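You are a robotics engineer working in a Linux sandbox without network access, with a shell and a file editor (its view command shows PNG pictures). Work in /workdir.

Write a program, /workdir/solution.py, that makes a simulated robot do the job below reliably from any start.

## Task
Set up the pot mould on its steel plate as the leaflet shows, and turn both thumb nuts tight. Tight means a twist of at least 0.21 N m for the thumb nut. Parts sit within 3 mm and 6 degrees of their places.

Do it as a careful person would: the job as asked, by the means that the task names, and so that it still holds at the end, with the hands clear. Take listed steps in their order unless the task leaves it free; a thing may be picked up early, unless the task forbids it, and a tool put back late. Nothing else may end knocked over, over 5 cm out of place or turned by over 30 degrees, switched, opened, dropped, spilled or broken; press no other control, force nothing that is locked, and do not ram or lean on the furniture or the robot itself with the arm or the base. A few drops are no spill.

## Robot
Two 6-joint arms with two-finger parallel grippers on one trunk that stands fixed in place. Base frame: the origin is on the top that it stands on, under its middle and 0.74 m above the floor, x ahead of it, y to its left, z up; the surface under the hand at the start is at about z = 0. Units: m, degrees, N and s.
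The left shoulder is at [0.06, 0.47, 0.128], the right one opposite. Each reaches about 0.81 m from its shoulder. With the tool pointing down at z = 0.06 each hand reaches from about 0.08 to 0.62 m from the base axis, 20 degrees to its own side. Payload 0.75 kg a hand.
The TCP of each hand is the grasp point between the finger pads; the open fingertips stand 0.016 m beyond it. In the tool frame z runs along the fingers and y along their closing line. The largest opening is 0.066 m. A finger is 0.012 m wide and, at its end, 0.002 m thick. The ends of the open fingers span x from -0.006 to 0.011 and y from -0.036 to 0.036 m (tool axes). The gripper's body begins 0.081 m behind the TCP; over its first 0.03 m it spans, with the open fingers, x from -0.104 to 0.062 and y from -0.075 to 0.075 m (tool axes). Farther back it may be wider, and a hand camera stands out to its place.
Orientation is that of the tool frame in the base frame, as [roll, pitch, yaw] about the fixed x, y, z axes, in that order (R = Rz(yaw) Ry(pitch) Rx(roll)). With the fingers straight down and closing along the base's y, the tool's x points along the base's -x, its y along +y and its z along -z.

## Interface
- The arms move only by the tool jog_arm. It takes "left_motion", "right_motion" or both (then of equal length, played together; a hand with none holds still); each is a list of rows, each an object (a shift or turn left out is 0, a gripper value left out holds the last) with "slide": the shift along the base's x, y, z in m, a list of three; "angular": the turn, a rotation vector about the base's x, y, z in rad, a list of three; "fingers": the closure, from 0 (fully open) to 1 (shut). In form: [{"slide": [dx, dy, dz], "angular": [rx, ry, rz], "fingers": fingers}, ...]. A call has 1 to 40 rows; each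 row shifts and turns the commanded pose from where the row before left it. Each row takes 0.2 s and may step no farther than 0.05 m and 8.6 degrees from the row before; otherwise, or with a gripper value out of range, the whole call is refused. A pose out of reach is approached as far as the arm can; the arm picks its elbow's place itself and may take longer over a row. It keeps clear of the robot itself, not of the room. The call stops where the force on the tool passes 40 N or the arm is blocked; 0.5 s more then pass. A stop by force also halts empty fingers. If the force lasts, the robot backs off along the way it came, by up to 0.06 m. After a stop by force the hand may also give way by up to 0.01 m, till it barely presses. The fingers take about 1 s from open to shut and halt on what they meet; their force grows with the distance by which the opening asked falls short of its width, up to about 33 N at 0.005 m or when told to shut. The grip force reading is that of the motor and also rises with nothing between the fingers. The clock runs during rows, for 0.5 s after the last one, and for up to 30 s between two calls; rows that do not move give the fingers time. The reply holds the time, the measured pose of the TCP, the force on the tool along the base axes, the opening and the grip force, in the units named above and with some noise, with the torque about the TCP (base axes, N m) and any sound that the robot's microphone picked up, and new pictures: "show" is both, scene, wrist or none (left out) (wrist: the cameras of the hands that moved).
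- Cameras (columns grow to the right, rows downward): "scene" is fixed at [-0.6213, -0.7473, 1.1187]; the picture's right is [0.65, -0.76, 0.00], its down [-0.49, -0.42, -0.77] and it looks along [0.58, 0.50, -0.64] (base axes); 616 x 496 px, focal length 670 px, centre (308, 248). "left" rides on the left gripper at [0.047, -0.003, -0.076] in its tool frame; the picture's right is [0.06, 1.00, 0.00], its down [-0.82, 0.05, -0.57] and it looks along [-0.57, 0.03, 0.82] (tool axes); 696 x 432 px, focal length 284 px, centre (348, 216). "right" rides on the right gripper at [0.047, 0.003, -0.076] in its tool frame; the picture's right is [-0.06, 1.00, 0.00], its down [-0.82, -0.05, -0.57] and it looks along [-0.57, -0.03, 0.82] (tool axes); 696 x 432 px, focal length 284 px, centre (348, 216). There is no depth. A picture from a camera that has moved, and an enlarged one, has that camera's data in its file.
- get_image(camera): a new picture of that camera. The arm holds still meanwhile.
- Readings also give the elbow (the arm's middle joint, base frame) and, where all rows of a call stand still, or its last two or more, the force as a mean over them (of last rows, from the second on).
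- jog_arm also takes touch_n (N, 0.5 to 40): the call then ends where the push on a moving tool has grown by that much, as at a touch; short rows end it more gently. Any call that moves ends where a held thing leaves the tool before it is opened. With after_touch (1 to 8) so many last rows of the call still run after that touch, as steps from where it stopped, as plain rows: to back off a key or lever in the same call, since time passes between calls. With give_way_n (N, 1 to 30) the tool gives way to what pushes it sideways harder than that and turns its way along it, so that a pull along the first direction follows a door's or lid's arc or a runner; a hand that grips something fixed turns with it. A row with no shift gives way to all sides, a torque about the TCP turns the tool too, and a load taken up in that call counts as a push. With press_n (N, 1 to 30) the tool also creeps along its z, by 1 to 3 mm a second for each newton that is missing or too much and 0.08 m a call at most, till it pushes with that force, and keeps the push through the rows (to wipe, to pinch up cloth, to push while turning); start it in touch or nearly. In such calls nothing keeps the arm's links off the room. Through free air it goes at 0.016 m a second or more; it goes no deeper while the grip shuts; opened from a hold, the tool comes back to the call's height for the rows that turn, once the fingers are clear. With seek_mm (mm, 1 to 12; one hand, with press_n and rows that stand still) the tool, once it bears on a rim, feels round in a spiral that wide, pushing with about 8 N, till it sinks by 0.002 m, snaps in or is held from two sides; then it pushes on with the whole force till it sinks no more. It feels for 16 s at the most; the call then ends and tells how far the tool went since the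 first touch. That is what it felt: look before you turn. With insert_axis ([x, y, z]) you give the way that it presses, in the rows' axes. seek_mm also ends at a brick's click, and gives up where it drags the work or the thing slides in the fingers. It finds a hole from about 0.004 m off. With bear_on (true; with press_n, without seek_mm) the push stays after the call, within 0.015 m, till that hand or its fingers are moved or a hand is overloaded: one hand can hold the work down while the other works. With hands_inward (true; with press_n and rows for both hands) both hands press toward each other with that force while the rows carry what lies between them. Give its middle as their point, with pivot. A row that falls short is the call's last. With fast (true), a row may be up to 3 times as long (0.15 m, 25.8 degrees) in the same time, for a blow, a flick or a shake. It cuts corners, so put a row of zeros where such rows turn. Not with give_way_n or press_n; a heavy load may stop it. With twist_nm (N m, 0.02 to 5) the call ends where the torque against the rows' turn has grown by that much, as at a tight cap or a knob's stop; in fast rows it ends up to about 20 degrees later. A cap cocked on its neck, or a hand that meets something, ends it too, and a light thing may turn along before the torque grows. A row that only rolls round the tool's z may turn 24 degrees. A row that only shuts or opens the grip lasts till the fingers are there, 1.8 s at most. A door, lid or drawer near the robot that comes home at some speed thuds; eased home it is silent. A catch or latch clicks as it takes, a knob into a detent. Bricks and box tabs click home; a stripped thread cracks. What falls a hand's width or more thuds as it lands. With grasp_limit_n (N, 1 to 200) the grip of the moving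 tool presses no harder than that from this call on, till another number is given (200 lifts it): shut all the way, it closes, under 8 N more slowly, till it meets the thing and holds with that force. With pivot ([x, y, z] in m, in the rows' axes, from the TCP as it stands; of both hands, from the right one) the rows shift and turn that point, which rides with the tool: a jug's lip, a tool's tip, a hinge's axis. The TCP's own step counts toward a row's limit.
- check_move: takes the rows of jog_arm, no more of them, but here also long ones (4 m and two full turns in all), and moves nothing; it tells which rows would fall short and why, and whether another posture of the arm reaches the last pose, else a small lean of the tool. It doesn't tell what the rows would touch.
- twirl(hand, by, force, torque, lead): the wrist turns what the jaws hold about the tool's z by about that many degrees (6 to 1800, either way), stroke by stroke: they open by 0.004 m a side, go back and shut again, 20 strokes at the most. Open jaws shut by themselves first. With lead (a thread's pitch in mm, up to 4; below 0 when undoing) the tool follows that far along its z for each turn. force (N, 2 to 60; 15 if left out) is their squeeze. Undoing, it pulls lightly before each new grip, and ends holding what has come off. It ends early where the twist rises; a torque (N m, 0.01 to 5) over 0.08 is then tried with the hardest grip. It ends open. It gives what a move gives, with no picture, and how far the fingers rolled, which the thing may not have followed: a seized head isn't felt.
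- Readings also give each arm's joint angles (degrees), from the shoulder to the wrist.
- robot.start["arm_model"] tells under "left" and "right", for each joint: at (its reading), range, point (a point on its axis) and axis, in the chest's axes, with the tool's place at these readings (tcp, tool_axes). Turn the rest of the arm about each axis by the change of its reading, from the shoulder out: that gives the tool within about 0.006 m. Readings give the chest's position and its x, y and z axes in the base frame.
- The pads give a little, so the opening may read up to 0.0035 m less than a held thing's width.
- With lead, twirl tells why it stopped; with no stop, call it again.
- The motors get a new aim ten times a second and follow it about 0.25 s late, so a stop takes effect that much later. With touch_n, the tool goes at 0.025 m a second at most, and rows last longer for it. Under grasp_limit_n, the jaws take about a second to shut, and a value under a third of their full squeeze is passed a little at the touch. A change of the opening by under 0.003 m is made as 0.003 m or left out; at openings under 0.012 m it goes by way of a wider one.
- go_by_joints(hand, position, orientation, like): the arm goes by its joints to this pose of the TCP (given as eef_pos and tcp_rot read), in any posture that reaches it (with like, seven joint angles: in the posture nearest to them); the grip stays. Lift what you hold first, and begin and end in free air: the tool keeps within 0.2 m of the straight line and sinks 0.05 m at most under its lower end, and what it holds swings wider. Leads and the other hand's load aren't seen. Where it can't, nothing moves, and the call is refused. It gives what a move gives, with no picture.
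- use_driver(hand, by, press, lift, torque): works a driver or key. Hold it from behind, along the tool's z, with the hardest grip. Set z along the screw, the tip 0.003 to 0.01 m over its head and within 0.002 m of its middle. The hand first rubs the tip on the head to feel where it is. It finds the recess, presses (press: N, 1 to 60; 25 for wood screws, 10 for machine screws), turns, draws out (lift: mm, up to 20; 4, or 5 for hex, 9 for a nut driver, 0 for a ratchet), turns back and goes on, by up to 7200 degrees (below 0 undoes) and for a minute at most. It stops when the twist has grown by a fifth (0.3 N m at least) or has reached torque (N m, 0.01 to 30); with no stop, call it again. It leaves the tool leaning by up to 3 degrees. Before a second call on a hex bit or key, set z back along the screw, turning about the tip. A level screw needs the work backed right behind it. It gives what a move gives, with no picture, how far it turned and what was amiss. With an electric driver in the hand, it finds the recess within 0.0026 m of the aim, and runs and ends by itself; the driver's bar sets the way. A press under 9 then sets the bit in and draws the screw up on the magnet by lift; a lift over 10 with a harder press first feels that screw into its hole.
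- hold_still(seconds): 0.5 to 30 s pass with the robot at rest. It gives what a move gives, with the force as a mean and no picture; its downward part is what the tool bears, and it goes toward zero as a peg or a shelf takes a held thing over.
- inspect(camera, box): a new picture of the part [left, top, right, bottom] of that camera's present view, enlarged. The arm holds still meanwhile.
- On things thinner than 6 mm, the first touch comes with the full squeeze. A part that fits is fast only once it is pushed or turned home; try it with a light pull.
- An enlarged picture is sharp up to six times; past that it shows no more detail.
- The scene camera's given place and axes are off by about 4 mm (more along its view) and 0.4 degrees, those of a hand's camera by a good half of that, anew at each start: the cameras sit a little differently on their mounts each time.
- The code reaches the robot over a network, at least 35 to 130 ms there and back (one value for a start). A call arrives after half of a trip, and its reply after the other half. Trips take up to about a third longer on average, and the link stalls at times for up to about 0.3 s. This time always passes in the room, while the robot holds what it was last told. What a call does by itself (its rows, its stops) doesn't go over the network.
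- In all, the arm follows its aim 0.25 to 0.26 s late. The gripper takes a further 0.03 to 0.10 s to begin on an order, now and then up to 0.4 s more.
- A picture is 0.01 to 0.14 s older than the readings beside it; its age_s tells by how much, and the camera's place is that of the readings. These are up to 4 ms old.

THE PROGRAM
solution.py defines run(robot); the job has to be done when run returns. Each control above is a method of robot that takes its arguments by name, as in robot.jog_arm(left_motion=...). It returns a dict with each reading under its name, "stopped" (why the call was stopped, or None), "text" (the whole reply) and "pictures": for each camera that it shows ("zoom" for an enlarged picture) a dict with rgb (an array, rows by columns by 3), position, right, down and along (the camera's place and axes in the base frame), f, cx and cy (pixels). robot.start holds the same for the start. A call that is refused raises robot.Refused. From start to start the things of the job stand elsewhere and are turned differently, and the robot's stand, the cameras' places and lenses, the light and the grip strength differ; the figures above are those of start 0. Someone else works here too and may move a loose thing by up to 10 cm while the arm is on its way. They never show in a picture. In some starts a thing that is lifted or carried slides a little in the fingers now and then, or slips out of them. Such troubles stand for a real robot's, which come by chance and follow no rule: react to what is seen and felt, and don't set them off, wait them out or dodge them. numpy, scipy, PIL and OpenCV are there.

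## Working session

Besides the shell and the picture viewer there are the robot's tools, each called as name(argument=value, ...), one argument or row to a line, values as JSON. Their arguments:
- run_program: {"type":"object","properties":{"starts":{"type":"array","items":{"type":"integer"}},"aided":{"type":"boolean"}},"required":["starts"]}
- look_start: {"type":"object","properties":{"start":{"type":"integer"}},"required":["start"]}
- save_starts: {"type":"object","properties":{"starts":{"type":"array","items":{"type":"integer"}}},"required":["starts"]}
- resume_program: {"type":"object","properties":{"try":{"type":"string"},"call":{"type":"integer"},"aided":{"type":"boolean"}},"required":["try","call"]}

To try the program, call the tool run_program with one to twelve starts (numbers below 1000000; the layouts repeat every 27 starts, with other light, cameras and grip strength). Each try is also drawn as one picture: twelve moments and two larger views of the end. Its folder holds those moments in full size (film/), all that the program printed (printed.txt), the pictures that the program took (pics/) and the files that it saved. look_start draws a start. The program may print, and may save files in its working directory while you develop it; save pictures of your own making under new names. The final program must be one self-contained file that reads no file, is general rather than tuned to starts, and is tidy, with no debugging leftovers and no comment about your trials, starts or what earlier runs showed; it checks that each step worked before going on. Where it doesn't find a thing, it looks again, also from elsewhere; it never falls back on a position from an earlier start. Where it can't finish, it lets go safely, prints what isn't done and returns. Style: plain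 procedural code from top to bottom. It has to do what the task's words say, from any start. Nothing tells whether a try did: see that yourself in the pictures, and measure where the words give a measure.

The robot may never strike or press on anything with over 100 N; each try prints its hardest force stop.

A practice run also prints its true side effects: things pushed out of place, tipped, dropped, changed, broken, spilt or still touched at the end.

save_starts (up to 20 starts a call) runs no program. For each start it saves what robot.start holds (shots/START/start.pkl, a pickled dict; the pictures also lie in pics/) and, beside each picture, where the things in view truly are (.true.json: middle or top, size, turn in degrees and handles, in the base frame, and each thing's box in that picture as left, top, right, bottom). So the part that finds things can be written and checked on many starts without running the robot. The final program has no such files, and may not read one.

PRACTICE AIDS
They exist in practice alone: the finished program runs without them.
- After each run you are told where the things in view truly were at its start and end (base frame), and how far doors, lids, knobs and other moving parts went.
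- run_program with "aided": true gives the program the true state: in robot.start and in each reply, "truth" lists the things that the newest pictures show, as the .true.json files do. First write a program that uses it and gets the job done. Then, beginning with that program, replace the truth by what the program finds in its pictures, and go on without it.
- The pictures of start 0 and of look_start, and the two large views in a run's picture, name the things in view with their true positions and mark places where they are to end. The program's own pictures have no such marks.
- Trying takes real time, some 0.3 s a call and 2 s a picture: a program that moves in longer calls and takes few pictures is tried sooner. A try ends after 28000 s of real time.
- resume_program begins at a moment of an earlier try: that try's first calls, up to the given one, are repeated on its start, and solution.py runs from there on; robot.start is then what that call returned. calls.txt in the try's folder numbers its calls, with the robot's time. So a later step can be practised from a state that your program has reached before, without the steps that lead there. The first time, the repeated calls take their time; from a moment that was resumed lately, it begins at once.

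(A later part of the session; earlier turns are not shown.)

```bash
cd /workdir; cat src/head.py src/geom.py src/fit.py src/shapes.py
```

```text
import itertools

import cv2
import numpy as np
from scipy.optimize import least_squares
from scipy.spatial import ConvexHull
from scipy.spatial.transform import Rotation

MM = 0.001

# ---------------------------------------------------------------- poses

def pose(p=(0, 0, 0), R=None):
    T = np.eye(4)
    T[:3, 3] = p
    if R is not None:
        T[:3, :3] = R
    return T


def turn(vector):
    return Rotation.from_rotvec(vector).as_matrix()


def spin(axis, degrees):
    """The pose that turns about the x, y or z axis."""
    return pose(R=turn(np.eye(3)["xyz".index(axis)] * np.radians(degrees)))


def flat(x, y, yaw, z=0.0):
    return pose((x, y, z)) @ spin("z", yaw)


def inv(T):
    return pose(-T[:3, :3].T @ T[:3, 3], T[:3, :3].T)


def carry(T, points):
    return np.asarray(points) @ T[:3, :3].T + T[:3, 3]


def gap(A, B):
    """Shift and rotation vector that lead from pose A to pose B."""
    return np.r_[B[:3, 3] - A[:3, 3], Rotation.from_matrix(B[:3, :3] @ A[:3, :3].T).as_rotvec()]


def nudged(T, d):
    return pose(T[:3, 3] + d[:3], turn(d[3:]) @ T[:3, :3])


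def lifted(T, height):
    return pose(T[:3, 3] + (0, 0, height), T[:3, :3])


def yaw_of(T):
    return np.degrees(np.arctan2(T[1, 0], T[0, 0]))


def lean_of(T):
    return np.degrees(np.arccos(np.clip(T[2, 2], -1, 1)))


def spread(mm, degrees):
    """Six standard deviations, from one or three values each for the shift and the turn."""
    return np.r_[np.ones(3) * mm * MM, np.radians(np.ones(3) * degrees)]


# ---------------------------------------------------------------- shapes (given in mm)

def solid(lower, upper, round_sided=False):
    """The convex solid between two polygons."""
    lower, upper = np.array(lower, float) * MM, np.array(upper, float) * MM
    corners = np.r_[lower, upper]
    planes = ConvexHull(corners).equations
    planes = planes[np.unique(planes.round(6), axis=0, return_index=True)[1]]
    edges = [(a, b) for ring in (lower, upper) for a, b in zip(ring, np.roll(ring, 1, 0))]
    return {"corners": corners, "planes": planes, "edges": [] if round_sided else edges + list(zip(lower, upper))}


def block(x0, x1, y0, y1, z0, z1, inset=0.0):
    def ring(z, d):
        return [(x0 + d, y0 + d, z), (x1 - d, y0 + d, z), (x1 - d, y1 - d, z), (x0 + d, y1 - d, z)]
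    return solid(ring(z0, 0), ring(z1, inset))


def chamfered(x0, x1, y0, y1, z0, z1, chamfer):
    return [block(x0, x1, y0, y1, z0, z1 - chamfer), block(x0, x1, y0, y1, z1 - chamfer, z1, chamfer)]


def circle(x, radius, z, count, phase=0.0):
    a = np.arange(count) * 2 * np.pi / count + phase
    return np.c_[x + radius * np.cos(a), radius * np.sin(a), np.full(count, float(z))]


def inside(shape, points, margin=0.0):
    depth = points @ shape["planes"][:, :3].T + shape["planes"][:, 3]
    return (np.maximum.reduceat(depth, shape["firsts"], 1) < margin).any(1)


def make_shape(solids, rods=(), rings=(), lines=(), pitch=1.5):
    """A shape: its solids, and points with tangents along its creases, rims and drawn lines.

    A rod is (x, radius, z0, z1), a ring (x, radius, z), both upright on the x axis."""
    solids = list(solids) + [solid(circle(x, r, z0, 10), circle(x, r, z1, 10), True) for x, r, z0, z1 in rods]
    shape = {"planes": np.concatenate([s["planes"] for s in solids]),
             "firsts": np.cumsum([0] + [len(s["planes"]) for s in solids[:-1]]),
             "corners": np.concatenate([s["corners"] for s in solids]),
             "rods": np.array(rods, float).reshape(-1, 4) * MM}
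    points, tangents = [np.zeros((0, 3))], [np.zeros((0, 3))]
    around = circle(0, 0.05 * MM, 0, 32, 0.05)
    segments = [(a, b, True) for s in solids for a, b in s["edges"]]
    for a, b, crease in segments + [(np.array(a) * MM, np.array(b) * MM, False) for a, b in lines]:
        length = np.linalg.norm(b - a)
        count = int(length / (pitch * MM) + 0.6)
        along = (b - a) / length
        p = a + np.outer((np.arange(count) + 0.5) / max(count, 1), b - a)
        if crease and count:
            across = np.linalg.svd(along[None])[2][1:]
            filled = inside(shape, (p[:, None] + around[:, :2] @ across).reshape(-1, 3)).reshape(count, -1).sum(1)
            p = p[(abs(filled - 16) > 1) & (filled < 31)]
        points.append(p)
        tangents.append(np.tile(along, (len(p), 1)))
    for x, radius, z in rings:
        count = int(np.clip(radius * 5, 16, 48))
        points.append(circle(x, radius, z, count) * MM)
        tangents.append(circle(0, 1, 0, count, np.pi / 2))
    points, tangents = np.concatenate(points), np.concatenate(tangents)
    once = np.sort(np.unique(np.round(points / MM + 0.013, 1), axis=0, return_index=True)[1])
    shape["points"], shape["tangents"] = points[once], tangents[once]
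    low, high = shape["corners"].min(0), shape["corners"].max(0)
    shape["middle"], shape["radius"] = (low + high) / 2, np.linalg.norm(high - low) / 2
    return shape
# ---------------------------------------------------------------- matching shapes to pictures
# A node is a pose that hangs on a parent node (or on the base frame), with or without a shape.
# A view is a picture with the node of its camera.

def node(T, shape=None, parent=None):
    return {"T": T, "shape": shape, "parent": parent}


def world(n):
    return n["T"] if n["parent"] is None else world(n["parent"]) @ n["T"]


def hangs_on(n, ancestor):
    return n is not None and (n is ancestor or hangs_on(n["parent"], ancestor))


def camera_pose(picture):
    axes = np.array([picture["right"], picture["down"], picture["along"]], float).T
    return pose(picture["position"], Rotation.from_matrix(axes).as_matrix())


def make_view(picture, camera):
    rgb = np.asarray(picture["rgb"], np.float32)
    return {"rgb": rgb, "tone": cv2.GaussianBlur(np.log(rgb + 25), (0, 0), 0.7), "camera": camera,
            "f": picture["f"], "centre": np.array([picture["cx"], picture["cy"]]) - 0.5,
            "size": np.array(rgb.shape[1::-1])}


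def project(view, points):
    """Pixels and depths of points of the base frame."""
    p = carry(inv(world(view["camera"])), points)
    return view["centre"] + view["f"] * p[..., :2] / np.maximum(p[..., 2:], 1e-3), p[..., 2]


def in_frame(view, pixels, border=2):
    return ((pixels >= border) & (pixels <= view["size"] - 1 - border)).all(-1)


def hidden(eye, points, bodies):
    """Which points the bodies hide from the eye."""
    covered = np.zeros(len(points), bool)
    rays = points - eye
    for body in bodies:
        shape, T = body["shape"], world(body)
        to_middle = carry(T, shape["middle"]) - eye
        t = np.clip(rays @ to_middle / (rays ** 2).sum(1), 0, 1)
        near = np.flatnonzero(~covered & (np.linalg.norm(t[:, None] * rays - to_middle, axis=1) < shape["radius"]))
        if len(near):
            normals, offsets = shape["planes"][:, :3], shape["planes"][:, 3] + 0.06 * MM
            d0 = normals @ carry(inv(T), eye) + offsets
            d1 = carry(inv(T), points[near]) @ normals.T + offsets
            cross = d0 / np.where(d0 == d1, 1e-12, d0 - d1)
            enter = np.where(d0 > 0, np.where(d1 > 0, 2, cross), 0)
            leave = np.where((d0 <= 0) & (d1 > 0), cross, 1)
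            covered[near] = (np.maximum.reduceat(enter, shape["firsts"], 1)
                             < np.minimum.reduceat(leave, shape["firsts"], 1)).any(1)
    return covered


def outline(view, body, bodies, spacing=4.0):
    """The body's edge points that the view shows, with their tangents, in the body's frame."""
    shape, T = body["shape"], world(body)
    eye = world(view["camera"])[:3, 3]
    points, tangents = [shape["points"]], [shape["tangents"]]
    for x, radius, z0, z1 in shape["rods"]:
        away = carry(inv(T), eye)[:2] - (x, 0)
        if np.hypot(*away) > 1.2 * radius:
            z = np.arange(z0 + 0.75 * MM, z1, 1.5 * MM)
            for side in (-1, 1):
                a = np.arctan2(away[1], away[0]) + side * np.arccos(radius / np.hypot(*away))
                points.append(np.c_[0 * z + x + radius * np.cos(a), 0 * z + radius * np.sin(a), z])
                tangents.append(np.tile((0.0, 0.0, 1.0), (len(z), 1)))
    points, tangents = np.concatenate(points), np.concatenate(tangents)
    pixels, depth = project(view, carry(T, points))
    step = np.linalg.norm(project(view, carry(T, points + MM * tangents))[0] - pixels, axis=1)
    keep = np.flatnonzero(in_frame(view, pixels, 4) & (depth > 0.01) & (step > 0.2 * MM * view["f"] / depth))
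    travelled = np.cumsum(np.minimum(1.5 * step[keep] / spacing, 1))
    keep = keep[np.diff(np.floor(travelled), prepend=0) > 0]
    keep = keep[~hidden(eye, carry(T, points[keep]), bodies)]
    return points[keep], tangents[keep]


def edge_normals(view, T, points, tangents):
    pixels = project(view, carry(T, points))[0]
    d = project(view, carry(T, points + 0.2 * MM * tangents))[0] - pixels
    return pixels, np.c_[-d[:, 1], d[:, 0]] / np.linalg.norm(d, axis=1, keepdims=True)


def sample(image, pixels):
    pixels = pixels.astype(np.float32)
    return cv2.remap(image, pixels[..., 0], pixels[..., 1], cv2.INTER_LINEAR, borderMode=cv2.BORDER_REPLICATE)


def edge_offsets(view, pixels, normals, reach):
    """Offsets along the normals of the likeliest few edges, and how clear each is (0 to 1)."""
    steps = np.arange(-np.ceil(reach) - 4, np.ceil(reach) + 5)
    line = pixels[:, None] + steps[:, None] * normals[:, None]
    side = normals[:, None, ::-1] * (1, -1)
    profile = sum(sample(view["tone"], line + k * side) for k in (-1.5, 0, 1.5)) / 3
    slope = (profile[:, 2:] - profile[:, :-2]) / 2
    strength = np.linalg.norm(slope, axis=2)
    before, here, after = strength[:, 2:-4], strength[:, 3:-3], strength[:, 4:-2]
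    sharp = here - np.minimum(strength[:, :-6], strength[:, 6:])
    offsets = steps[4:-4] + np.clip((after - before) / (2 * np.maximum(2 * here - before - after, 1e-6)), -0.5, 0.5)
    clear = np.where((here >= before) & (here > after), sharp ** 2 / (sharp ** 2 + 0.03 ** 2) * (sharp > 0.008), 0)
    best = np.argsort(-clear * np.exp(-0.5 * (offsets / reach) ** 2), 1)[:, :4]
    return np.take_along_axis(offsets, best, 1), np.take_along_axis(clear, best, 1)


def fit(views, targets, bodies, free, reaches):
    """Move the free nodes until the targets' edges lie on the edges in the views.

    free lists (node, its expected pose, six standard deviations); bodies may hide edges; reaches
    are the shrinking search distances in mm. Gives the covariance of the free nodes and, for each
    target, the share of its shown edge points that were matched and their number."""
    prior = np.concatenate([sigma for _, _, sigma in free]) ** -2.0
    for reach in reaches:
        found = []
        for view in views:
            for k, target in enumerate(targets):
                points, tangents = outline(view, target, bodies)
                if len(points):
                    pixels, normals = edge_normals(view, world(target), points, tangents)
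                    scale = view["f"] * MM / np.median(project(view, carry(world(target), points))[1])
                    width = max(reach * scale, 1.5)
                    offsets, clear = edge_offsets(view, pixels, normals, width)
                    found.append((view, k, points, normals, (pixels * normals).sum(1)[:, None] + offsets, clear, width, scale))
        for narrowing in (0.6, 0.45, 0.35):
            H = np.diag(prior)
            g = prior * np.concatenate([gap(n["T"], expected) for n, expected, _ in free])
            matched = np.zeros((len(targets), 2))
            for view, k, points, normals, places, clear, width, scale in found:
                p = carry(world(targets[k]), points)
                pixels, depth = project(view, p)
                misses = places - (pixels * normals).sum(1)[:, None]
                likely = clear * np.exp(-0.5 * (misses / (narrowing * width)) ** 2)
                total = likely.sum(1)
                miss = (likely * misses).sum(1) / (total + 1e-9)
                weight = total / (total + 0.25) / (1.0 + (0.3 * scale) ** 2)
                pull = np.c_[normals * view["f"], -((pixels - view["centre"]) * normals).sum(1)] / depth[:, None]
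                pull = pull @ world(view["camera"])[:3, :3].T
                J = np.zeros((len(p), len(prior)))
                for i, (n, _, _) in enumerate(free):
                    sign = hangs_on(targets[k], n) - hangs_on(view["camera"], n)
                    if sign:
                        axes = np.eye(3) if n["parent"] is None else world(n["parent"])[:3, :3]
                        J[:, 6 * i:6 * i + 6] = sign * np.c_[pull @ axes, np.cross(p - world(n)[:3, 3], pull) @ axes]
                H += J.T @ (J * weight[:, None])
                g += J.T @ (weight * miss)
                matched[k] += ((clear > 0.2) & (abs(misses) < max(1.0, 0.4 * scale))).any(1).sum(), len(p)
            change = np.linalg.solve(H, g)
            for i, (n, _, _) in enumerate(free):
                n["T"] = nudged(n["T"], change[6 * i:6 * i + 6])
    return np.linalg.inv(H), matched[:, 0] / np.maximum(matched[:, 1], 1), matched[:, 1]


def edge_field(view, blur):
    """How strong an edge lies near each pixel, for eight directions of its normal."""
    if ("field", blur) not in view:
        tone = cv2.GaussianBlur(view["tone"], (0, 0), 0.6)
        gx, gy = cv2.Sobel(tone, -1, 1, 0, scale=1 / 8), cv2.Sobel(tone, -1, 0, 1, scale=1 / 8)
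        xx, xy, yy = (gx * gx).sum(2), (gx * gy).sum(2), (gy * gy).sum(2)
        strength = np.sqrt(xx + yy)
        strength = np.maximum(strength - cv2.morphologyEx(strength, cv2.MORPH_OPEN, np.ones((5, 5), np.uint8)), 0)
        strength = strength ** 2 / (strength ** 2 + 0.03 ** 2)
        direction = np.arctan2(2 * xy, xx - yy) / 2
        disc = cv2.getStructuringElement(cv2.MORPH_ELLIPSE, (2 * int(blur) + 1,) * 2)
        layers = [strength * np.cos(direction - k * np.pi / 8) ** 16 for k in range(8)]
        view["field", blur] = np.array([cv2.GaussianBlur(cv2.dilate(a.astype(np.float32), disc), (0, 0), 0.5 + blur / 2)
                                        for a in layers])
    return view["field", blur]


def edge_scores(view, body, bodies, poses, blur, most=300):
    """The summed edge support for the body at each of these poses near its own, and the number of points."""
    points, tangents = outline(view, body, bodies)
    if not len(points):
        return np.zeros(len(poses)), 0
    some = np.linspace(0, len(points) - 1, min(most, len(points))).astype(int)
    normals = edge_normals(view, world(body), points[some], tangents[some])[1]
    layer = np.round(np.arctan2(normals[:, 1], normals[:, 0]) * 8 / np.pi).astype(int) % 8
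    moved = np.einsum("kij,nj->kni", poses[:, :3, :3], points[some]) + poses[:, None, :3, 3]
    pixels = project(view, moved)[0]
    u = np.clip(np.round(pixels), 0, view["size"] - 1).astype(int)
    support = edge_field(view, blur)[layer, u[..., 1], u[..., 0]] * in_frame(view, pixels)
    return support.mean(1) * len(points), len(points)


def pose_grid(T, pivot, *ranges):
    """Poses round T: every mix of these shifts (mm) and turns (degrees) about the pivot."""
    d = np.stack(np.meshgrid(*ranges, indexing="ij"), -1).reshape(-1, 6)
    R = turn(np.radians(d[:, 3:]))
    poses = np.tile(np.eye(4), (len(d), 1, 1))
    poses[:, :3, :3] = R @ T[:3, :3]
    poses[:, :3, 3] = R @ (T[:3, 3] - pivot) + pivot + d[:, :3] * MM
    return poses
# ---------------------------------------------------------------- the parts and the hands
# A part's origin is the middle of its foot; x runs along it. A long wall's grooves face +y.

def plate_shape():
    solids = [block(-130, 130, -80, 80, 0, 10), block(-130, -79, -80, 80, 10, 16), block(79, 130, -80, 80, 10, 16),
              block(-79, 79, 53, 80, 10, 16), block(-79, 79, -80, -53, 10, 16)]
    rods, rings = [], []
    for s in (-1, 1):
        rods += [(40 * s, 4, 10, 18), (108 * s, 8, 16, 72), (108 * s, 3.9, 72, 101)]
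        rings += [(40 * s, 4, 10), (40 * s, 2, 22), (108 * s, 8, 16), (108 * s, 8, 72), (108 * s, 3, 102)]
    return make_shape(solids, rods, rings)


def long_wall_shape():
    solids = chamfered(-78, 78, -6, 2, 0, 62, 2.0) + [block(-50, 50, -10, -6, 23, 29)]
    for x0, x1 in ((-78, -71.5), (-60.6, 60.6), (71.5, 78)):
        solids += chamfered(x0, x1, 0, 6, 0, 62, 1.0)
    return make_shape(solids)


def collar_shape():
    return make_shape([block(-86.6, 86.6, 52.7, 60.6, 0, 12), block(-86.6, 86.6, -60.6, -52.7, 0, 12),
                       block(78.7, 86.6, -52.7, 52.7, 0, 12), block(-86.6, -78.7, -52.7, 52.7, 0, 12),
                       block(-12, 12, 60.6, 84.6, 0, 12), block(-12, 12, -84.6, -60.6, 0, 12)])


def leaflet_shape():
    def on_board(x, up):
        return x, -96.5 + up * np.sin(np.radians(28)), 3 + up * np.cos(np.radians(28))
    solids = [solid([on_board(-210, 0), on_board(210, 0), (210, 96.5, 3), (-210, 96.5, 3)],
                    [on_board(-210, 297), on_board(210, 297), (210, 48, 265), (-210, 48, 265)], True)]
    lines = [(on_board(-210, up), on_board(210, up)) for up in (0, 96, 182, 268, 297)]
    lines += [(on_board(x, 0), on_board(x, 297)) for x in (-210, 210)]
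    lines += [(on_board(x, up), on_board(x, 268)) for x, up in ((-100, 96), (0, 10), (100, 96))]
    return make_shape(solids, lines=lines, pitch=4)


def fixture_shape():
    """The camera mast and the arms' feet."""
    solids = [solid(circle(0, 55, 0, 10), circle(0, 55, 85, 10), True),
              solid(circle(0, 30, 85, 8), circle(-170, 30, 550, 8), True), block(-210, -40, -60, 60, 550, 740)]
    for y in (-470, 470):
        solids += [solid(circle(60, radius, 0, 8) + (0, y, 0), circle(60, radius, top, 8) + (0, y, 0), True)
                   for radius, top in ((108, 22), (75, 165))] + [block(-140, 0, y - 60, y + 60, 0, 50)]
    return make_shape(solids, pitch=1000)


def finger_shape(s):
    """One finger in the tool frame, with its face at y = 0 and its back toward s."""
    def ring(x0, x1, y0, y1, z):
        return [(x0, s * y0, z), (x1, s * y0, z), (x1, s * y1, z), (x0, s * y1, z)]
    solids = [solid(ring(-1.5, 9.5, -0.3, 2, 16), ring(-24, 23, 3, 24, -42), True),
              solid(ring(-24, 27, 2, 26, -42), ring(-30, 33, 2, 28, -56), True),
              solid(ring(-30, 33, 2, 28, -56), ring(-30, 27, 2, 28, -81), True)]
    lines = [((9, 0, 15.6), (-0.95, 0, 15.55)), ((-0.95, 0, 15.55), (-19.1, s * 5.06, -34)),
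             ((9, s * 1.24, 15.6), (17.5, s * 16.2, -24))]
    return make_shape(solids, lines=lines)


SHAPES = {
    "plate": plate_shape(),
    "core": make_shape([block(-54, 54, -28, 28, 0, 46)], rings=[(-26, 5.7, 46), (26, 5.7, 46)]),
    "long wall": long_wall_shape(),
    "end wall": make_shape(chamfered(-43.6, 43.6, -5, 5, 0, 62, 1.5)),
    "collar": collar_shape(),
    "bar": make_shape([block(-122, 122, -13, 13, 0, 14)],
                      rings=[(-108, 4.5, 14), (108, 4.5, 14), (-26, 5.4, 14), (26, 5.4, 14)]),
    "pin": make_shape([], rods=[(0, 5, 2, 45), (0, 8.9, 45, 59.5)], rings=[(0, 8.9, 45), (0, 8.8, 59.8)]),
    "nut": make_shape([solid(circle(0, 16, 6, 8), circle(0, 16, 18, 8))], rings=[(0, 4.2, 18)]),
    "holder": make_shape([block(-50, 50, -18, 18, 0, 22)], rings=[(-26, 6, 22), (26, 6, 22)]),
    "leaflet": leaflet_shape(),
}
FINGERS = {-1: finger_shape(-1), 1: finger_shape(1)}
FIXTURES = fixture_shape()
UPPER_ARM_SHAPE = make_shape([block(-22, 22, -54, 54, 0, 322), block(22, 85, -54, 54, 275, 322)], pitch=1000)
FOREARM_SHAPE = make_shape([block(-28, 28, -50, 50, -28, 200), block(-36, 36, -45, 45, 200, 330)], pitch=1000)
HAND_SHAPE = make_shape([block(-36, 36, -75, 75, -130, -81), block(-36, 36, -42, 42, -220, -130),
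                         block(-104, -36, -26, 26, -145, -81), block(36, 62, -15, 15, -111, -81)], pitch=1000)
```

```bash
cd /workdir; cat src/kin.py src/arm.py src/room.py src/plan.py
```

```text
# ---------------------------------------------------------------- the arms' geometry
# Joints, the same for both arms (rad): waist, shoulder, elbow, forearm roll, wrist bend, tool roll.

SHOULDER = {"left": np.array([0.06, 0.47, 0.128]), "right": np.array([0.06, -0.47, 0.128])}
UPPER_ARM, ELBOW_OFFSET, FOREARM, WRIST_TO_TCP = 0.3, 0.06, 0.3, 0.1998


def joint_frames(side, q):
    """The frames after each joint, and last that of the tool."""
    links = [(SHOULDER[side], 2), ((0, 0, 0), 1), ((ELBOW_OFFSET, 0, UPPER_ARM), 1), ((0, 0, FOREARM), 2),
             ((0, 0, 0), 1), ((0, 0, 0), 2)]
    T, frames = np.eye(4), []
    for (shift, axis), angle in zip(links, q):
        c, s = np.cos(angle), np.sin(angle)
        T = T @ pose(shift, [[c, -s, 0], [s, c, 0], [0, 0, 1]] if axis == 2 else [[c, 0, s], [0, 1, 0], [-s, 0, c]])
        frames.append(T)
    return frames + [T @ pose((0, 0, WRIST_TO_TCP))]


def tool_pose(side, q):
    return joint_frames(side, q)[-1]


def joints_for(side, T):
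    """The joints that give this tool pose, elbow up and wrist bent down, or None out of reach."""
    x, y, z = T[:3, 3] - WRIST_TO_TCP * T[:3, 2] - SHOULDER[side]
    upper, crook = np.hypot(UPPER_ARM, ELBOW_OFFSET), np.arctan2(ELBOW_OFFSET, UPPER_ARM)
    cosine = (x * x + y * y + z * z - upper ** 2 - FOREARM ** 2) / (2 * upper * FOREARM)
    if abs(cosine) > 1:
        return None
    bend = np.arccos(cosine)
    rise = np.arctan2(np.hypot(x, y), z) - np.arctan2(FOREARM * np.sin(bend), upper + FOREARM * cosine)
    q = np.array([np.arctan2(y, x), rise - crook, bend + crook, 0, 0, 0])
    M = joint_frames(side, q[:3])[2][:3, :3].T @ T[:3, :3]
    q[3:] = np.arctan2(M[1, 2], M[0, 2]), np.arccos(np.clip(M[2, 2], -1, 1)), np.arctan2(M[2, 1], -M[2, 0])
    return q
# ---------------------------------------------------------------- the arms' state and plain moves
# An arm's "q" are its true joints: those that it reads plus the errors found by sight. Its "trim"
# is what the last look showed the hand to be off from there.

FRICTION = np.radians([0.1, 0.73, 0.35, 0.03, 0.05, 0.1])
FULL_OPENING = 0.066
ARMS, THINGS, CELL = {}, [], {}


class Failed(Exception):
    pass


def read_pose(reply, side):
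    angles = Rotation.from_euler("xyz", reply[side + "_tcp_rot"], degrees=True)
    return pose(reply[side + "_eef_pos"], angles.as_matrix())


def new_arm(side, start):
    hand, read = node(pose(), HAND_SHAPE), read_pose(start, side)
    mount = inv(read) @ camera_pose(start["pictures"][side])
    joints = joints_for(side, read)
    arm = {"side": side, "hand": hand, "given mount": mount, "camera": node(mount, None, hand),
           "fingers": {s: node(pose(), FINGERS[s], hand) for s in FINGERS}, "held": None,
           "opening": FULL_OPENING, "errors": np.zeros(12), "trim": pose(),
           "read": joints, "command": joints, "aim": joints, "way": np.ones(6), "bias": np.zeros(6)}
    update_arm(arm, read)
    return arm


def other_arm(arm):
    return ARMS["right" if arm["side"] == "left" else "left"]


def true_pose(side, read, errors):
    return tool_pose(side, read + errors[:6]) @ nudged(pose(), errors[6:])


def update_arm(arm, read=None):
    joints = None if read is None else joints_for(arm["side"], read)
    if joints is not None:
        arm["read"] = joints
    arm["q"] = arm["read"] + arm["errors"][:6]
    arm["hand"]["T"] = arm["trim"] @ true_pose(arm["side"], arm["read"], arm["errors"])
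    for s, finger in arm["fingers"].items():
        finger["T"] = pose((0, s * arm["opening"] / 2, 0))


def keep_trim(arm):
    """Go on from the pose at which the hand was just seen."""
    arm["trim"] = arm["hand"]["T"] @ inv(true_pose(arm["side"], arm["read"], arm["errors"]))


def joints_to(arm, T):
    """The true joints that bring the hand to this pose."""
    q = joints_for(arm["side"], inv(arm["trim"]) @ T @ inv(nudged(pose(), arm["errors"][6:])))
    if q is None:
        raise Failed("a pose is out of reach")
    return q


def take_reply(reply):
    for side, arm in ARMS.items():
        arm["opening"] = reply[side + "_gripper_width"]
        update_arm(arm, read_pose(reply, side))
    CELL["time"] = reply["time_s"]  #DEV
    CELL["reply"] = reply  #DEV


def rows_between(side, a, b, stride):
    count = 1
    while True:
        poses = [tool_pose(side, a + (b - a) * k / count) for k in range(count + 1)]
        steps = np.array([gap(A, B) for A, B in zip(poses, poses[1:])])
        excess = max(np.linalg.norm(steps[:, :3], axis=1).max() / stride,
                     np.linalg.norm(steps[:, 3:], axis=1).max() / min(0.14, 0.03 + 5 * stride))
        if excess <= 1:
            return [{"slide": step[:3].tolist(), "angular": step[3:].tolist()} for step in steps]
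        count = max(count + 1, int(count * excess))


def move(arm, waypoints, stride=0.03, learn=1.0, opening=None, turning=True):
    """Lead the arm through these joints, making up for friction and sag. Tells whether it went all the way.

    learn is the part of the remaining error that later moves take for sag. Without turning, friction
    is made up for as in the last move, so that the joints only ease off."""
    side, rows = arm["side"], []
    for q in waypoints:
        aim = q - arm["errors"][:6]
        arm["way"] = np.where((abs(aim - arm["aim"]) > 4e-4) & turning, np.sign(aim - arm["aim"]), arm["way"])
        command = aim + arm["bias"] + FRICTION * arm["way"]
        rows += rows_between(side, arm["command"], command, stride)
        arm["aim"], arm["command"] = aim, command
    if opening is not None:
        rows[0]["fingers"] = float(np.clip(1 - opening / FULL_OPENING, 0, 1))
    rows.append({})
    for first in range(0, len(rows), 40):
        reply = CELL["robot"].jog_arm(**{side + "_motion": rows[first:first + 40]})
        take_reply(reply)
        log_move(arm, rows, reply)  #DEV
        if reply["stopped"] or "out of reach" in reply["text"]:
            arm["aim"] = arm["command"] = arm["read"]
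            return False
    arm["bias"] = arm["bias"] + learn * np.clip(arm["aim"] - arm["read"], -0.04, 0.04)
    return True


def aimed_pose(arm):
    return arm["trim"] @ true_pose(arm["side"], arm["aim"], arm["errors"])


def slide(arm, goal, stride=0.01, learn=0.0):
    """Move the hand in a straight line."""
    start = aimed_pose(arm)
    d = gap(start, goal)
    count = int(max(np.linalg.norm(d[:3]), 0.15 * np.linalg.norm(d[3:])) / stride) + 1
    shares = np.r_[0.25, 1:count + 1] / count
    return move(arm, [joints_to(arm, nudged(start, d * share)) for share in shares], 2 * stride, learn)


def sideways_miss(arm, goal, points):
    """How far these points of the tool frame lie beside their places at the goal."""
    return np.linalg.norm((carry(arm["hand"]["T"], points) - carry(goal, points))[:, :2], axis=1).max()


def settle(arm, goal, points, tolerance):
    """Come down on the goal with every joint sliding, again and again, till the points are over their places."""
    q, above = joints_to(arm, goal), joints_to(arm, lifted(goal, 0.01))
    run_up = above - np.where(q >= above - 4e-4, 1, -1) * np.radians(0.55)
    for attempt in range(7):
        move(arm, [run_up, run_up, above, above, (above + q) / 2, q], 0.008, 0.7 if attempt else 1.0)
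        miss = max(sideways_miss(arm, goal, points), abs(gap(arm["hand"]["T"], goal)[2]) / 3)
        log("   settle", fmt(gap(goal, arm["hand"]["T"])), f"miss {miss * 1e3:.2f}")  #DEV
        if miss < tolerance * (1 + 0.15 * attempt):
            return


def set_fingers(arm, opening):
    row = {"fingers": float(np.clip(1 - opening / FULL_OPENING, 0, 1))}
    take_reply(CELL["robot"].jog_arm(**{arm["side"] + "_motion": [row, {}, {}]}))
    log_move(arm, [row], CELL["reply"])  #DEV
# ---------------------------------------------------------------- keeping clear
# The moving arm is covered by balls (x, y, z, radius), which are tried against the shapes.

LOWEST_JOINTS = np.radians([-165, -90, 42, -115, 14, -166])
HIGHEST_JOINTS = np.radians([165, 63, 160, 115, 119, 166])
LEVERS = np.array([0.55, 0.55, 0.45, 0.22, 0.28, 0.13])
SIDE_LIMIT = 0.6
TRAVEL_ROOM = 0.016


def balls(xs, ys, zs, radius):
    return np.array([(x, y, z, radius) for x in xs for y in ys for z in zs], float) * MM


UPPER_ARM_BALLS = np.r_[balls([0], [-30, 30], [160, 205, 250, 297], 27), balls([58], [-30, 30], [297], 27)]
FOREARM_BALLS = balls([0], [0], [50, 100, 150, 200, 250, 300], 50)
HAND_BALLS = np.r_[balls([-20, 20], [-58, -20, 20, 58], [-97, -120], 21), balls([0], [0], [-160], 48),
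                   balls([-58, -84], [-7, 7], [-99, -127], 25), balls([47], [0], [-90], 21)]
FINGER_BALLS = MM * np.array([(x, y, 15 - d, 1) for d in (0, 7, 14, 22, 31, 42, 56, 75)
                              for x in np.linspace(max(min(-5, -0.39 * d), -30), min(10 + 0.26 * d, 32), 3)
                              for y in (1, min(1 + 0.38 * d, 27))])


def moved_balls(T, some):
    return np.c_[carry(T, some[:, :3]), some[:, 3]]


def gripper_balls(opening):
    finger = FINGER_BALLS + (0, opening / 2, 0, 0)
    return np.r_[HAND_BALLS, finger, finger * (1, -1, 1, 1)]


def load_balls(shape, in_hand):
    points = np.r_[shape["corners"][::2], shape["points"][::8]]
    return moved_balls(in_hand, np.c_[points, np.zeros(len(points))])


def arm_bodies(arm, q=None):
    """The arm's shapes with its load, as it stands or at these joints."""
    frames = joint_frames(arm["side"], arm["q"] if q is None else q)
    bodies = [arm["hand"], *arm["fingers"].values()] + ([arm["held"]] if arm["held"] else [])
    if q is not None:
        bodies = [node(frames[6] @ inv(arm["hand"]["T"]) @ world(body), body["shape"]) for body in bodies]
    return bodies + [node(frames[1], UPPER_ARM_SHAPE), node(frames[2], FOREARM_SHAPE)]


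def standing(*but):
    """The fixtures and all known things that no hand holds."""
    left_out = [arm["held"] for arm in ARMS.values()] + list(but)
    return [CELL["fixtures"]] + [t for t in THINGS if t["T"] is not None and not any(t is u for u in left_out)]


def room_between(some, bodies):
    """The least distance of the balls from the bodies, up to 5 cm."""
    least = 0.05
    for body in bodies:
        shape = body["shape"]
        p = carry(inv(world(body)), some[:, :3])
        near = np.linalg.norm(p - shape["middle"], axis=1) - some[:, 3] < shape["radius"] + least
        if near.any():
            depth = p[near] @ shape["planes"][:, :3].T + shape["planes"][:, 3]
            least = min(least, (np.maximum.reduceat(depth, shape["firsts"], 1).min(1) - some[near, 3]).min())
    return least


def room_at(side, q, tool_balls, bodies, spare=0.0):
    """How far the arm keeps from the bodies (less the spare), the table, the room's walls and itself."""
    frames = joint_frames(side, q)
    upper, tool = moved_balls(frames[1], UPPER_ARM_BALLS), moved_balls(frames[6], tool_balls)
    some = np.r_[upper, moved_balls(frames[2], FOREARM_BALLS), tool]
    table = some[:, 2] - some[:, 3] - CELL["floor"]
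    walls = np.minimum(SIDE_LIMIT - some[:, 1], CELL["back limit"] - some[:, 0]) - some[:, 3]
    return min(room_between(some, bodies) - spare, 3 * table.min(), walls.min() + TRAVEL_ROOM,
               room_between(tool, [node(frames[1], UPPER_ARM_SHAPE)]))


def reachable(side, T):
    """The joints for this tool pose if they are well within their ranges, else None."""
    q = joints_for(side, T)
    return q if q is not None and (q > LOWEST_JOINTS).all() and (q < HIGHEST_JOINTS).all() else None


def carried_balls(arm):
    held = arm["held"]
    some = gripper_balls(arm["opening"])
    return some if held is None else np.r_[some, load_balls(held["shape"], held["T"])]


def route(arm, goal):
    """Joints to pass through on a clear way to the goal, or None."""
    side, start, some = arm["side"], arm["q"], carried_balls(arm)
    bodies = standing() + arm_bodies(other_arm(arm))
    tight = [(q, room_at(side, q, some, bodies) - 0.003) for q in (start, goal)]

    def length(*stops):
        return np.linalg.norm(np.diff(stops, axis=0) * LEVERS, axis=1).sum()

    def clear(q):
        needed = min([TRAVEL_ROOM] + [room + 0.15 * length(q, end) for end, room in tight])
        return room_at(side, q, some, bodies) >= needed

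    def open_between(a, b):
        shares = np.linspace(0, 1, int(length(a, b) / 0.014) + 2)
        return all(clear(a + (b - a) * share) for k in range(4) for share in shares[(2 + k) % 4::4])

    if open_between(start, goal):
        return [goal]
    random = np.random.default_rng(0)
    vias = start + random.uniform(-0.1, 1.1, (260, 1)) * (goal - start)
    vias += random.normal(size=(260, 6)) * random.uniform(0.1, 0.7, (260, 1)) + (0, -0.1, -0.15, 0, 0, 0)
    from_start, to_goal = [], []
    for via in sorted(np.clip(vias, LOWEST_JOINTS, HIGHEST_JOINTS), key=lambda q: length(start, q, goal)):
        if not clear(via):
            continue
        leaves, arrives = open_between(start, via), open_between(via, goal)
        if leaves and arrives:
            return [via, goal]
        from_start += [via] * leaves
        to_goal += [via] * arrives
    pairs = sorted(((a, b) for a in from_start for b in to_goal), key=lambda pair: length(start, *pair, goal))
    return next(([a, b, goal] for a, b in pairs[:150] if open_between(a, b)), None)


def travel(arm, goal, opening=None):
    """Go to these joints by a clear way. Tells whether the arm got there."""
    arm["trim"] = pose()
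    update_arm(arm)
    for _ in range(3):
        stops = route(arm, goal)
        if stops is None:
            log("  no route", arm["side"], np.degrees(arm["q"]).round(), np.degrees(goal).round())  #DEV
            return False
        ease = np.linspace(0, 1, 8)[1:] ** 2 * (3 - 2 * np.linspace(0, 1, 8)[1:])
        legs = [a + (b - a) * share for a, b in zip([arm["q"]] + stops, stops) for share in ease]
        if move(arm, legs, opening=opening):
            return True
    return False
# ---------------------------------------------------------------- choosing grips and viewpoints

PAD = np.array([2, 0, 6]) * MM
SIGHT_LEAN = 10
# For each kind: the width between the pads, the further opening that frees it, the places for the
# pads' middle with a cost for each, and the headings of the tool's x.
GRIPS = {
    "core": (56, 10, [((0, 0, 33), 0)], (0, 180)),
    "long wall": (12, 7, [((x, 0, 50), abs(x) / 25) for x in (0, -15, 15, -30, 30)], (0, 180)),
    "end wall": (10, 6, [((x, 0, 54), abs(x) / 20) for x in (0, -12, 12)], (0, 180)),
    "collar": (24, 8, [((0, y, 11.5), 0) for y in (-73, 73)], (90, 270)),
    "bar": (26, 10, [((x, 0, 12.5), abs(x) / 15) for x in (0, -15, 15)], (0, 180)),
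    "pin": (17.8, 10, [((0, 0, 57), 0)], range(0, 360, 30)),
    "nut": (29.6, 9, [((0, 0, 17), 0)], np.arange(22.5, 360, 45)),
}
TILTS = (0, -10, 10, -20, 20, -28, 28, -36, 36, -44, 44)


def grips_of(kind):
    """Tool poses in the part's frame, each with its cost."""
    _, _, places, headings = GRIPS[kind]
    return [(pose(np.array(place) * MM + (0, 0, abs(tilt) * 0.02 * MM)) @ spin("z", heading) @ spin("y", tilt)
             @ spin("x", 180) @ pose(-PAD), cost + (tilt / 25) ** 2)
            for place, cost in places for heading in headings for tilt in TILTS]


def strain(q):
    """A cost that grows as the joints near the ends of their ranges."""
    slack = np.degrees(np.minimum(q - LOWEST_JOINTS, HIGHEST_JOINTS - q))
    return (np.maximum(1 - slack / 18, 0) ** 2).sum() + (q[3] / 1.5) ** 2 + 0.2 * (q[5] / np.pi) ** 2


def way_up(side, part, place, grip, opening, room, rise):
    """The joints from the grip on a part at this place straight up into the open, or None if that way isn't clear."""
    gripper, bodies = gripper_balls(opening), standing(part)
    loaded = np.r_[gripper, gripper_balls(FULL_OPENING), load_balls(part["shape"], inv(grip))]
    path = []
    for height in np.arange(0, 0.17, 0.012):
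        q = reachable(side, lifted(place @ grip, height))
        if q is None or room_at(side, q, gripper, bodies) < min(room + 0.05 * height, TRAVEL_ROOM):
            return None
        path.append(q)
        if height >= rise and room_at(side, q, loaded, bodies) >= TRAVEL_ROOM:
            return path
    return None


def best_move(part, start, ends, sides=("left", "right"), most_tilt=90):
    """The easiest way for one hand to take the part from the start to one of the ends, or None."""
    width, release = np.array(GRIPS[part["kind"]][:2]) * MM
    options = []
    for side in sides:
        for number, (grip, cost) in enumerate(grips_of(part["kind"])):
            first = reachable(side, lifted(start @ grip, 0.05))
            for end in ends if first is not None else ():
                last = reachable(side, lifted(end @ grip, 0.05))
                if last is not None and 180 - lean_of(end @ grip) <= most_tilt:
                    total = cost + strain(first) + strain(last) + 0.1 * abs(first[5] - last[5])
                    options.append((total, side, number, grip, end))
    options.sort(key=lambda option: option[0])
    best = None
    for spare, room, extra in ((0.016, 0.005, 0), (0.008, 0.002, 1.0)):
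        opening, ways = min(width + spare, FULL_OPENING), {}
        for cost, side, number, grip, end in options[:200]:
            if best and cost + extra >= best["cost"]:
                break
            if (side, number) not in ways:
                ways[side, number] = way_up(side, part, start, grip, opening, room, 0.06)
            down = ways[side, number] and way_up(side, part, end, grip, width + release, 0.0008, 0.048)
            if down:
                best = {"cost": cost + extra, "side": side, "grip": grip, "end": end, "opening": opening,
                        "up": ways[side, number], "down": down}
    return best


def free_spots(part):
    """Places on the table between the arms with room for the part and the fingers, the nearest first."""
    bodies = standing(part)
    spots = [flat(x, y, yaw) for x in np.arange(0.12, 0.5, 0.035) for y in np.arange(-0.2, 0.25, 0.035)
             for yaw in ((0,) if part["kind"] in ("pin", "nut") else (0, 45, 90, 135))]
    spots.sort(key=lambda T: max(np.linalg.norm(T[:2, 3] - shoulder[:2]) for shoulder in SHOULDER.values()))
    around = load_balls(part["shape"], pose())
    return [T for T in spots if T[0, 3] < CELL["back limit"] - 0.12 and room_between(moved_balls(T, around), bodies) > 0.03]


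def plan_move(part, seats, most_tilt=90):
    """The next move of the part: to one of its seats, or first to a spot from which that is easier."""
    start = world(part)
    best = best_move(part, start, seats, most_tilt=most_tilt)
    if best:
        best["seated"] = True
    for spot in free_spots(part)[:40] if not best or best["cost"] > 3.5 else ():
        turns = range(0, 360, 45) if part["kind"] in ("pin", "nut") else (0, 180)
        onward = best_move(part, spot, seats, most_tilt=most_tilt)
        if not onward or (best and onward["cost"] + 2.5 > best["cost"]):
            continue
        first = best_move(part, start, [spot @ spin("z", yaw) for yaw in turns])
        if first and (not best or first["cost"] + onward["cost"] + 2.5 < best["cost"]):
            best = dict(first, cost=first["cost"] + onward["cost"] + 2.5, seated=False)
            if best["cost"] < 4:
                break
    return best


def outward(arm, point):
    """The heading from the arm's shoulder to the point."""
    return np.degrees(np.arctan2(*(point - SHOULDER[arm["side"]])[1::-1]))


def viewpoint(arm, points, distance, dip, heading, bodies, roll=0):
    """Joints at which the camera sees the points past its fingers, about from this distance, dip and heading."""
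    side, some, mount = arm["side"], carried_balls(arm), arm["camera"]["T"]
    middle, options = (points.min(0) + points.max(0)) / 2, []
    for swing, drop, stretch, twist in itertools.product((0, -18, 18, -40, 40, -75, 75), (0, -12, 12, -27, 27, 42),
                                                         (1, 0.8, 1.25), (0, -35, 35, -80, 80)):
        sight = pose(middle) @ spin("z", heading + swing) @ spin("y", 90 + dip + drop) @ pose((0, 0, -distance * stretch))
        tool = sight @ spin("z", roll + twist) @ spin("y", SIGHT_LEAN) @ pose(-mount[:3, 3])
        q = reachable(side, tool)
        if q is not None:
            cost = (swing / 30) ** 2 + (drop / 25) ** 2 + ((stretch - 1) / 0.3) ** 2 + (twist / 70) ** 2 + strain(q)
            options.append((cost, q, tool))
    tall = [body for body in bodies if corners_of(body)[:, 2].max() > 0.125]
    best = (np.inf, None)
    for cost, q, tool in sorted(options, key=lambda option: option[0])[:300]:
        if cost < best[0] and room_at(side, q, some, bodies, 0.015) >= TRAVEL_ROOM:
            lens = dict(CELL["lenses"][side], camera=node(tool @ mount))
            fingers = [node(tool @ finger["T"], finger["shape"]) for finger in arm["fingers"].values()]
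            seen = in_frame(lens, project(lens, points)[0], 8) & ~hidden((tool @ mount)[:3, 3], points, tall + fingers)
            if seen.any() and cost + 5 * (1 - seen.mean()) < best[0]:
                best = cost + 5 * (1 - seen.mean()), q
    return best[1]
```

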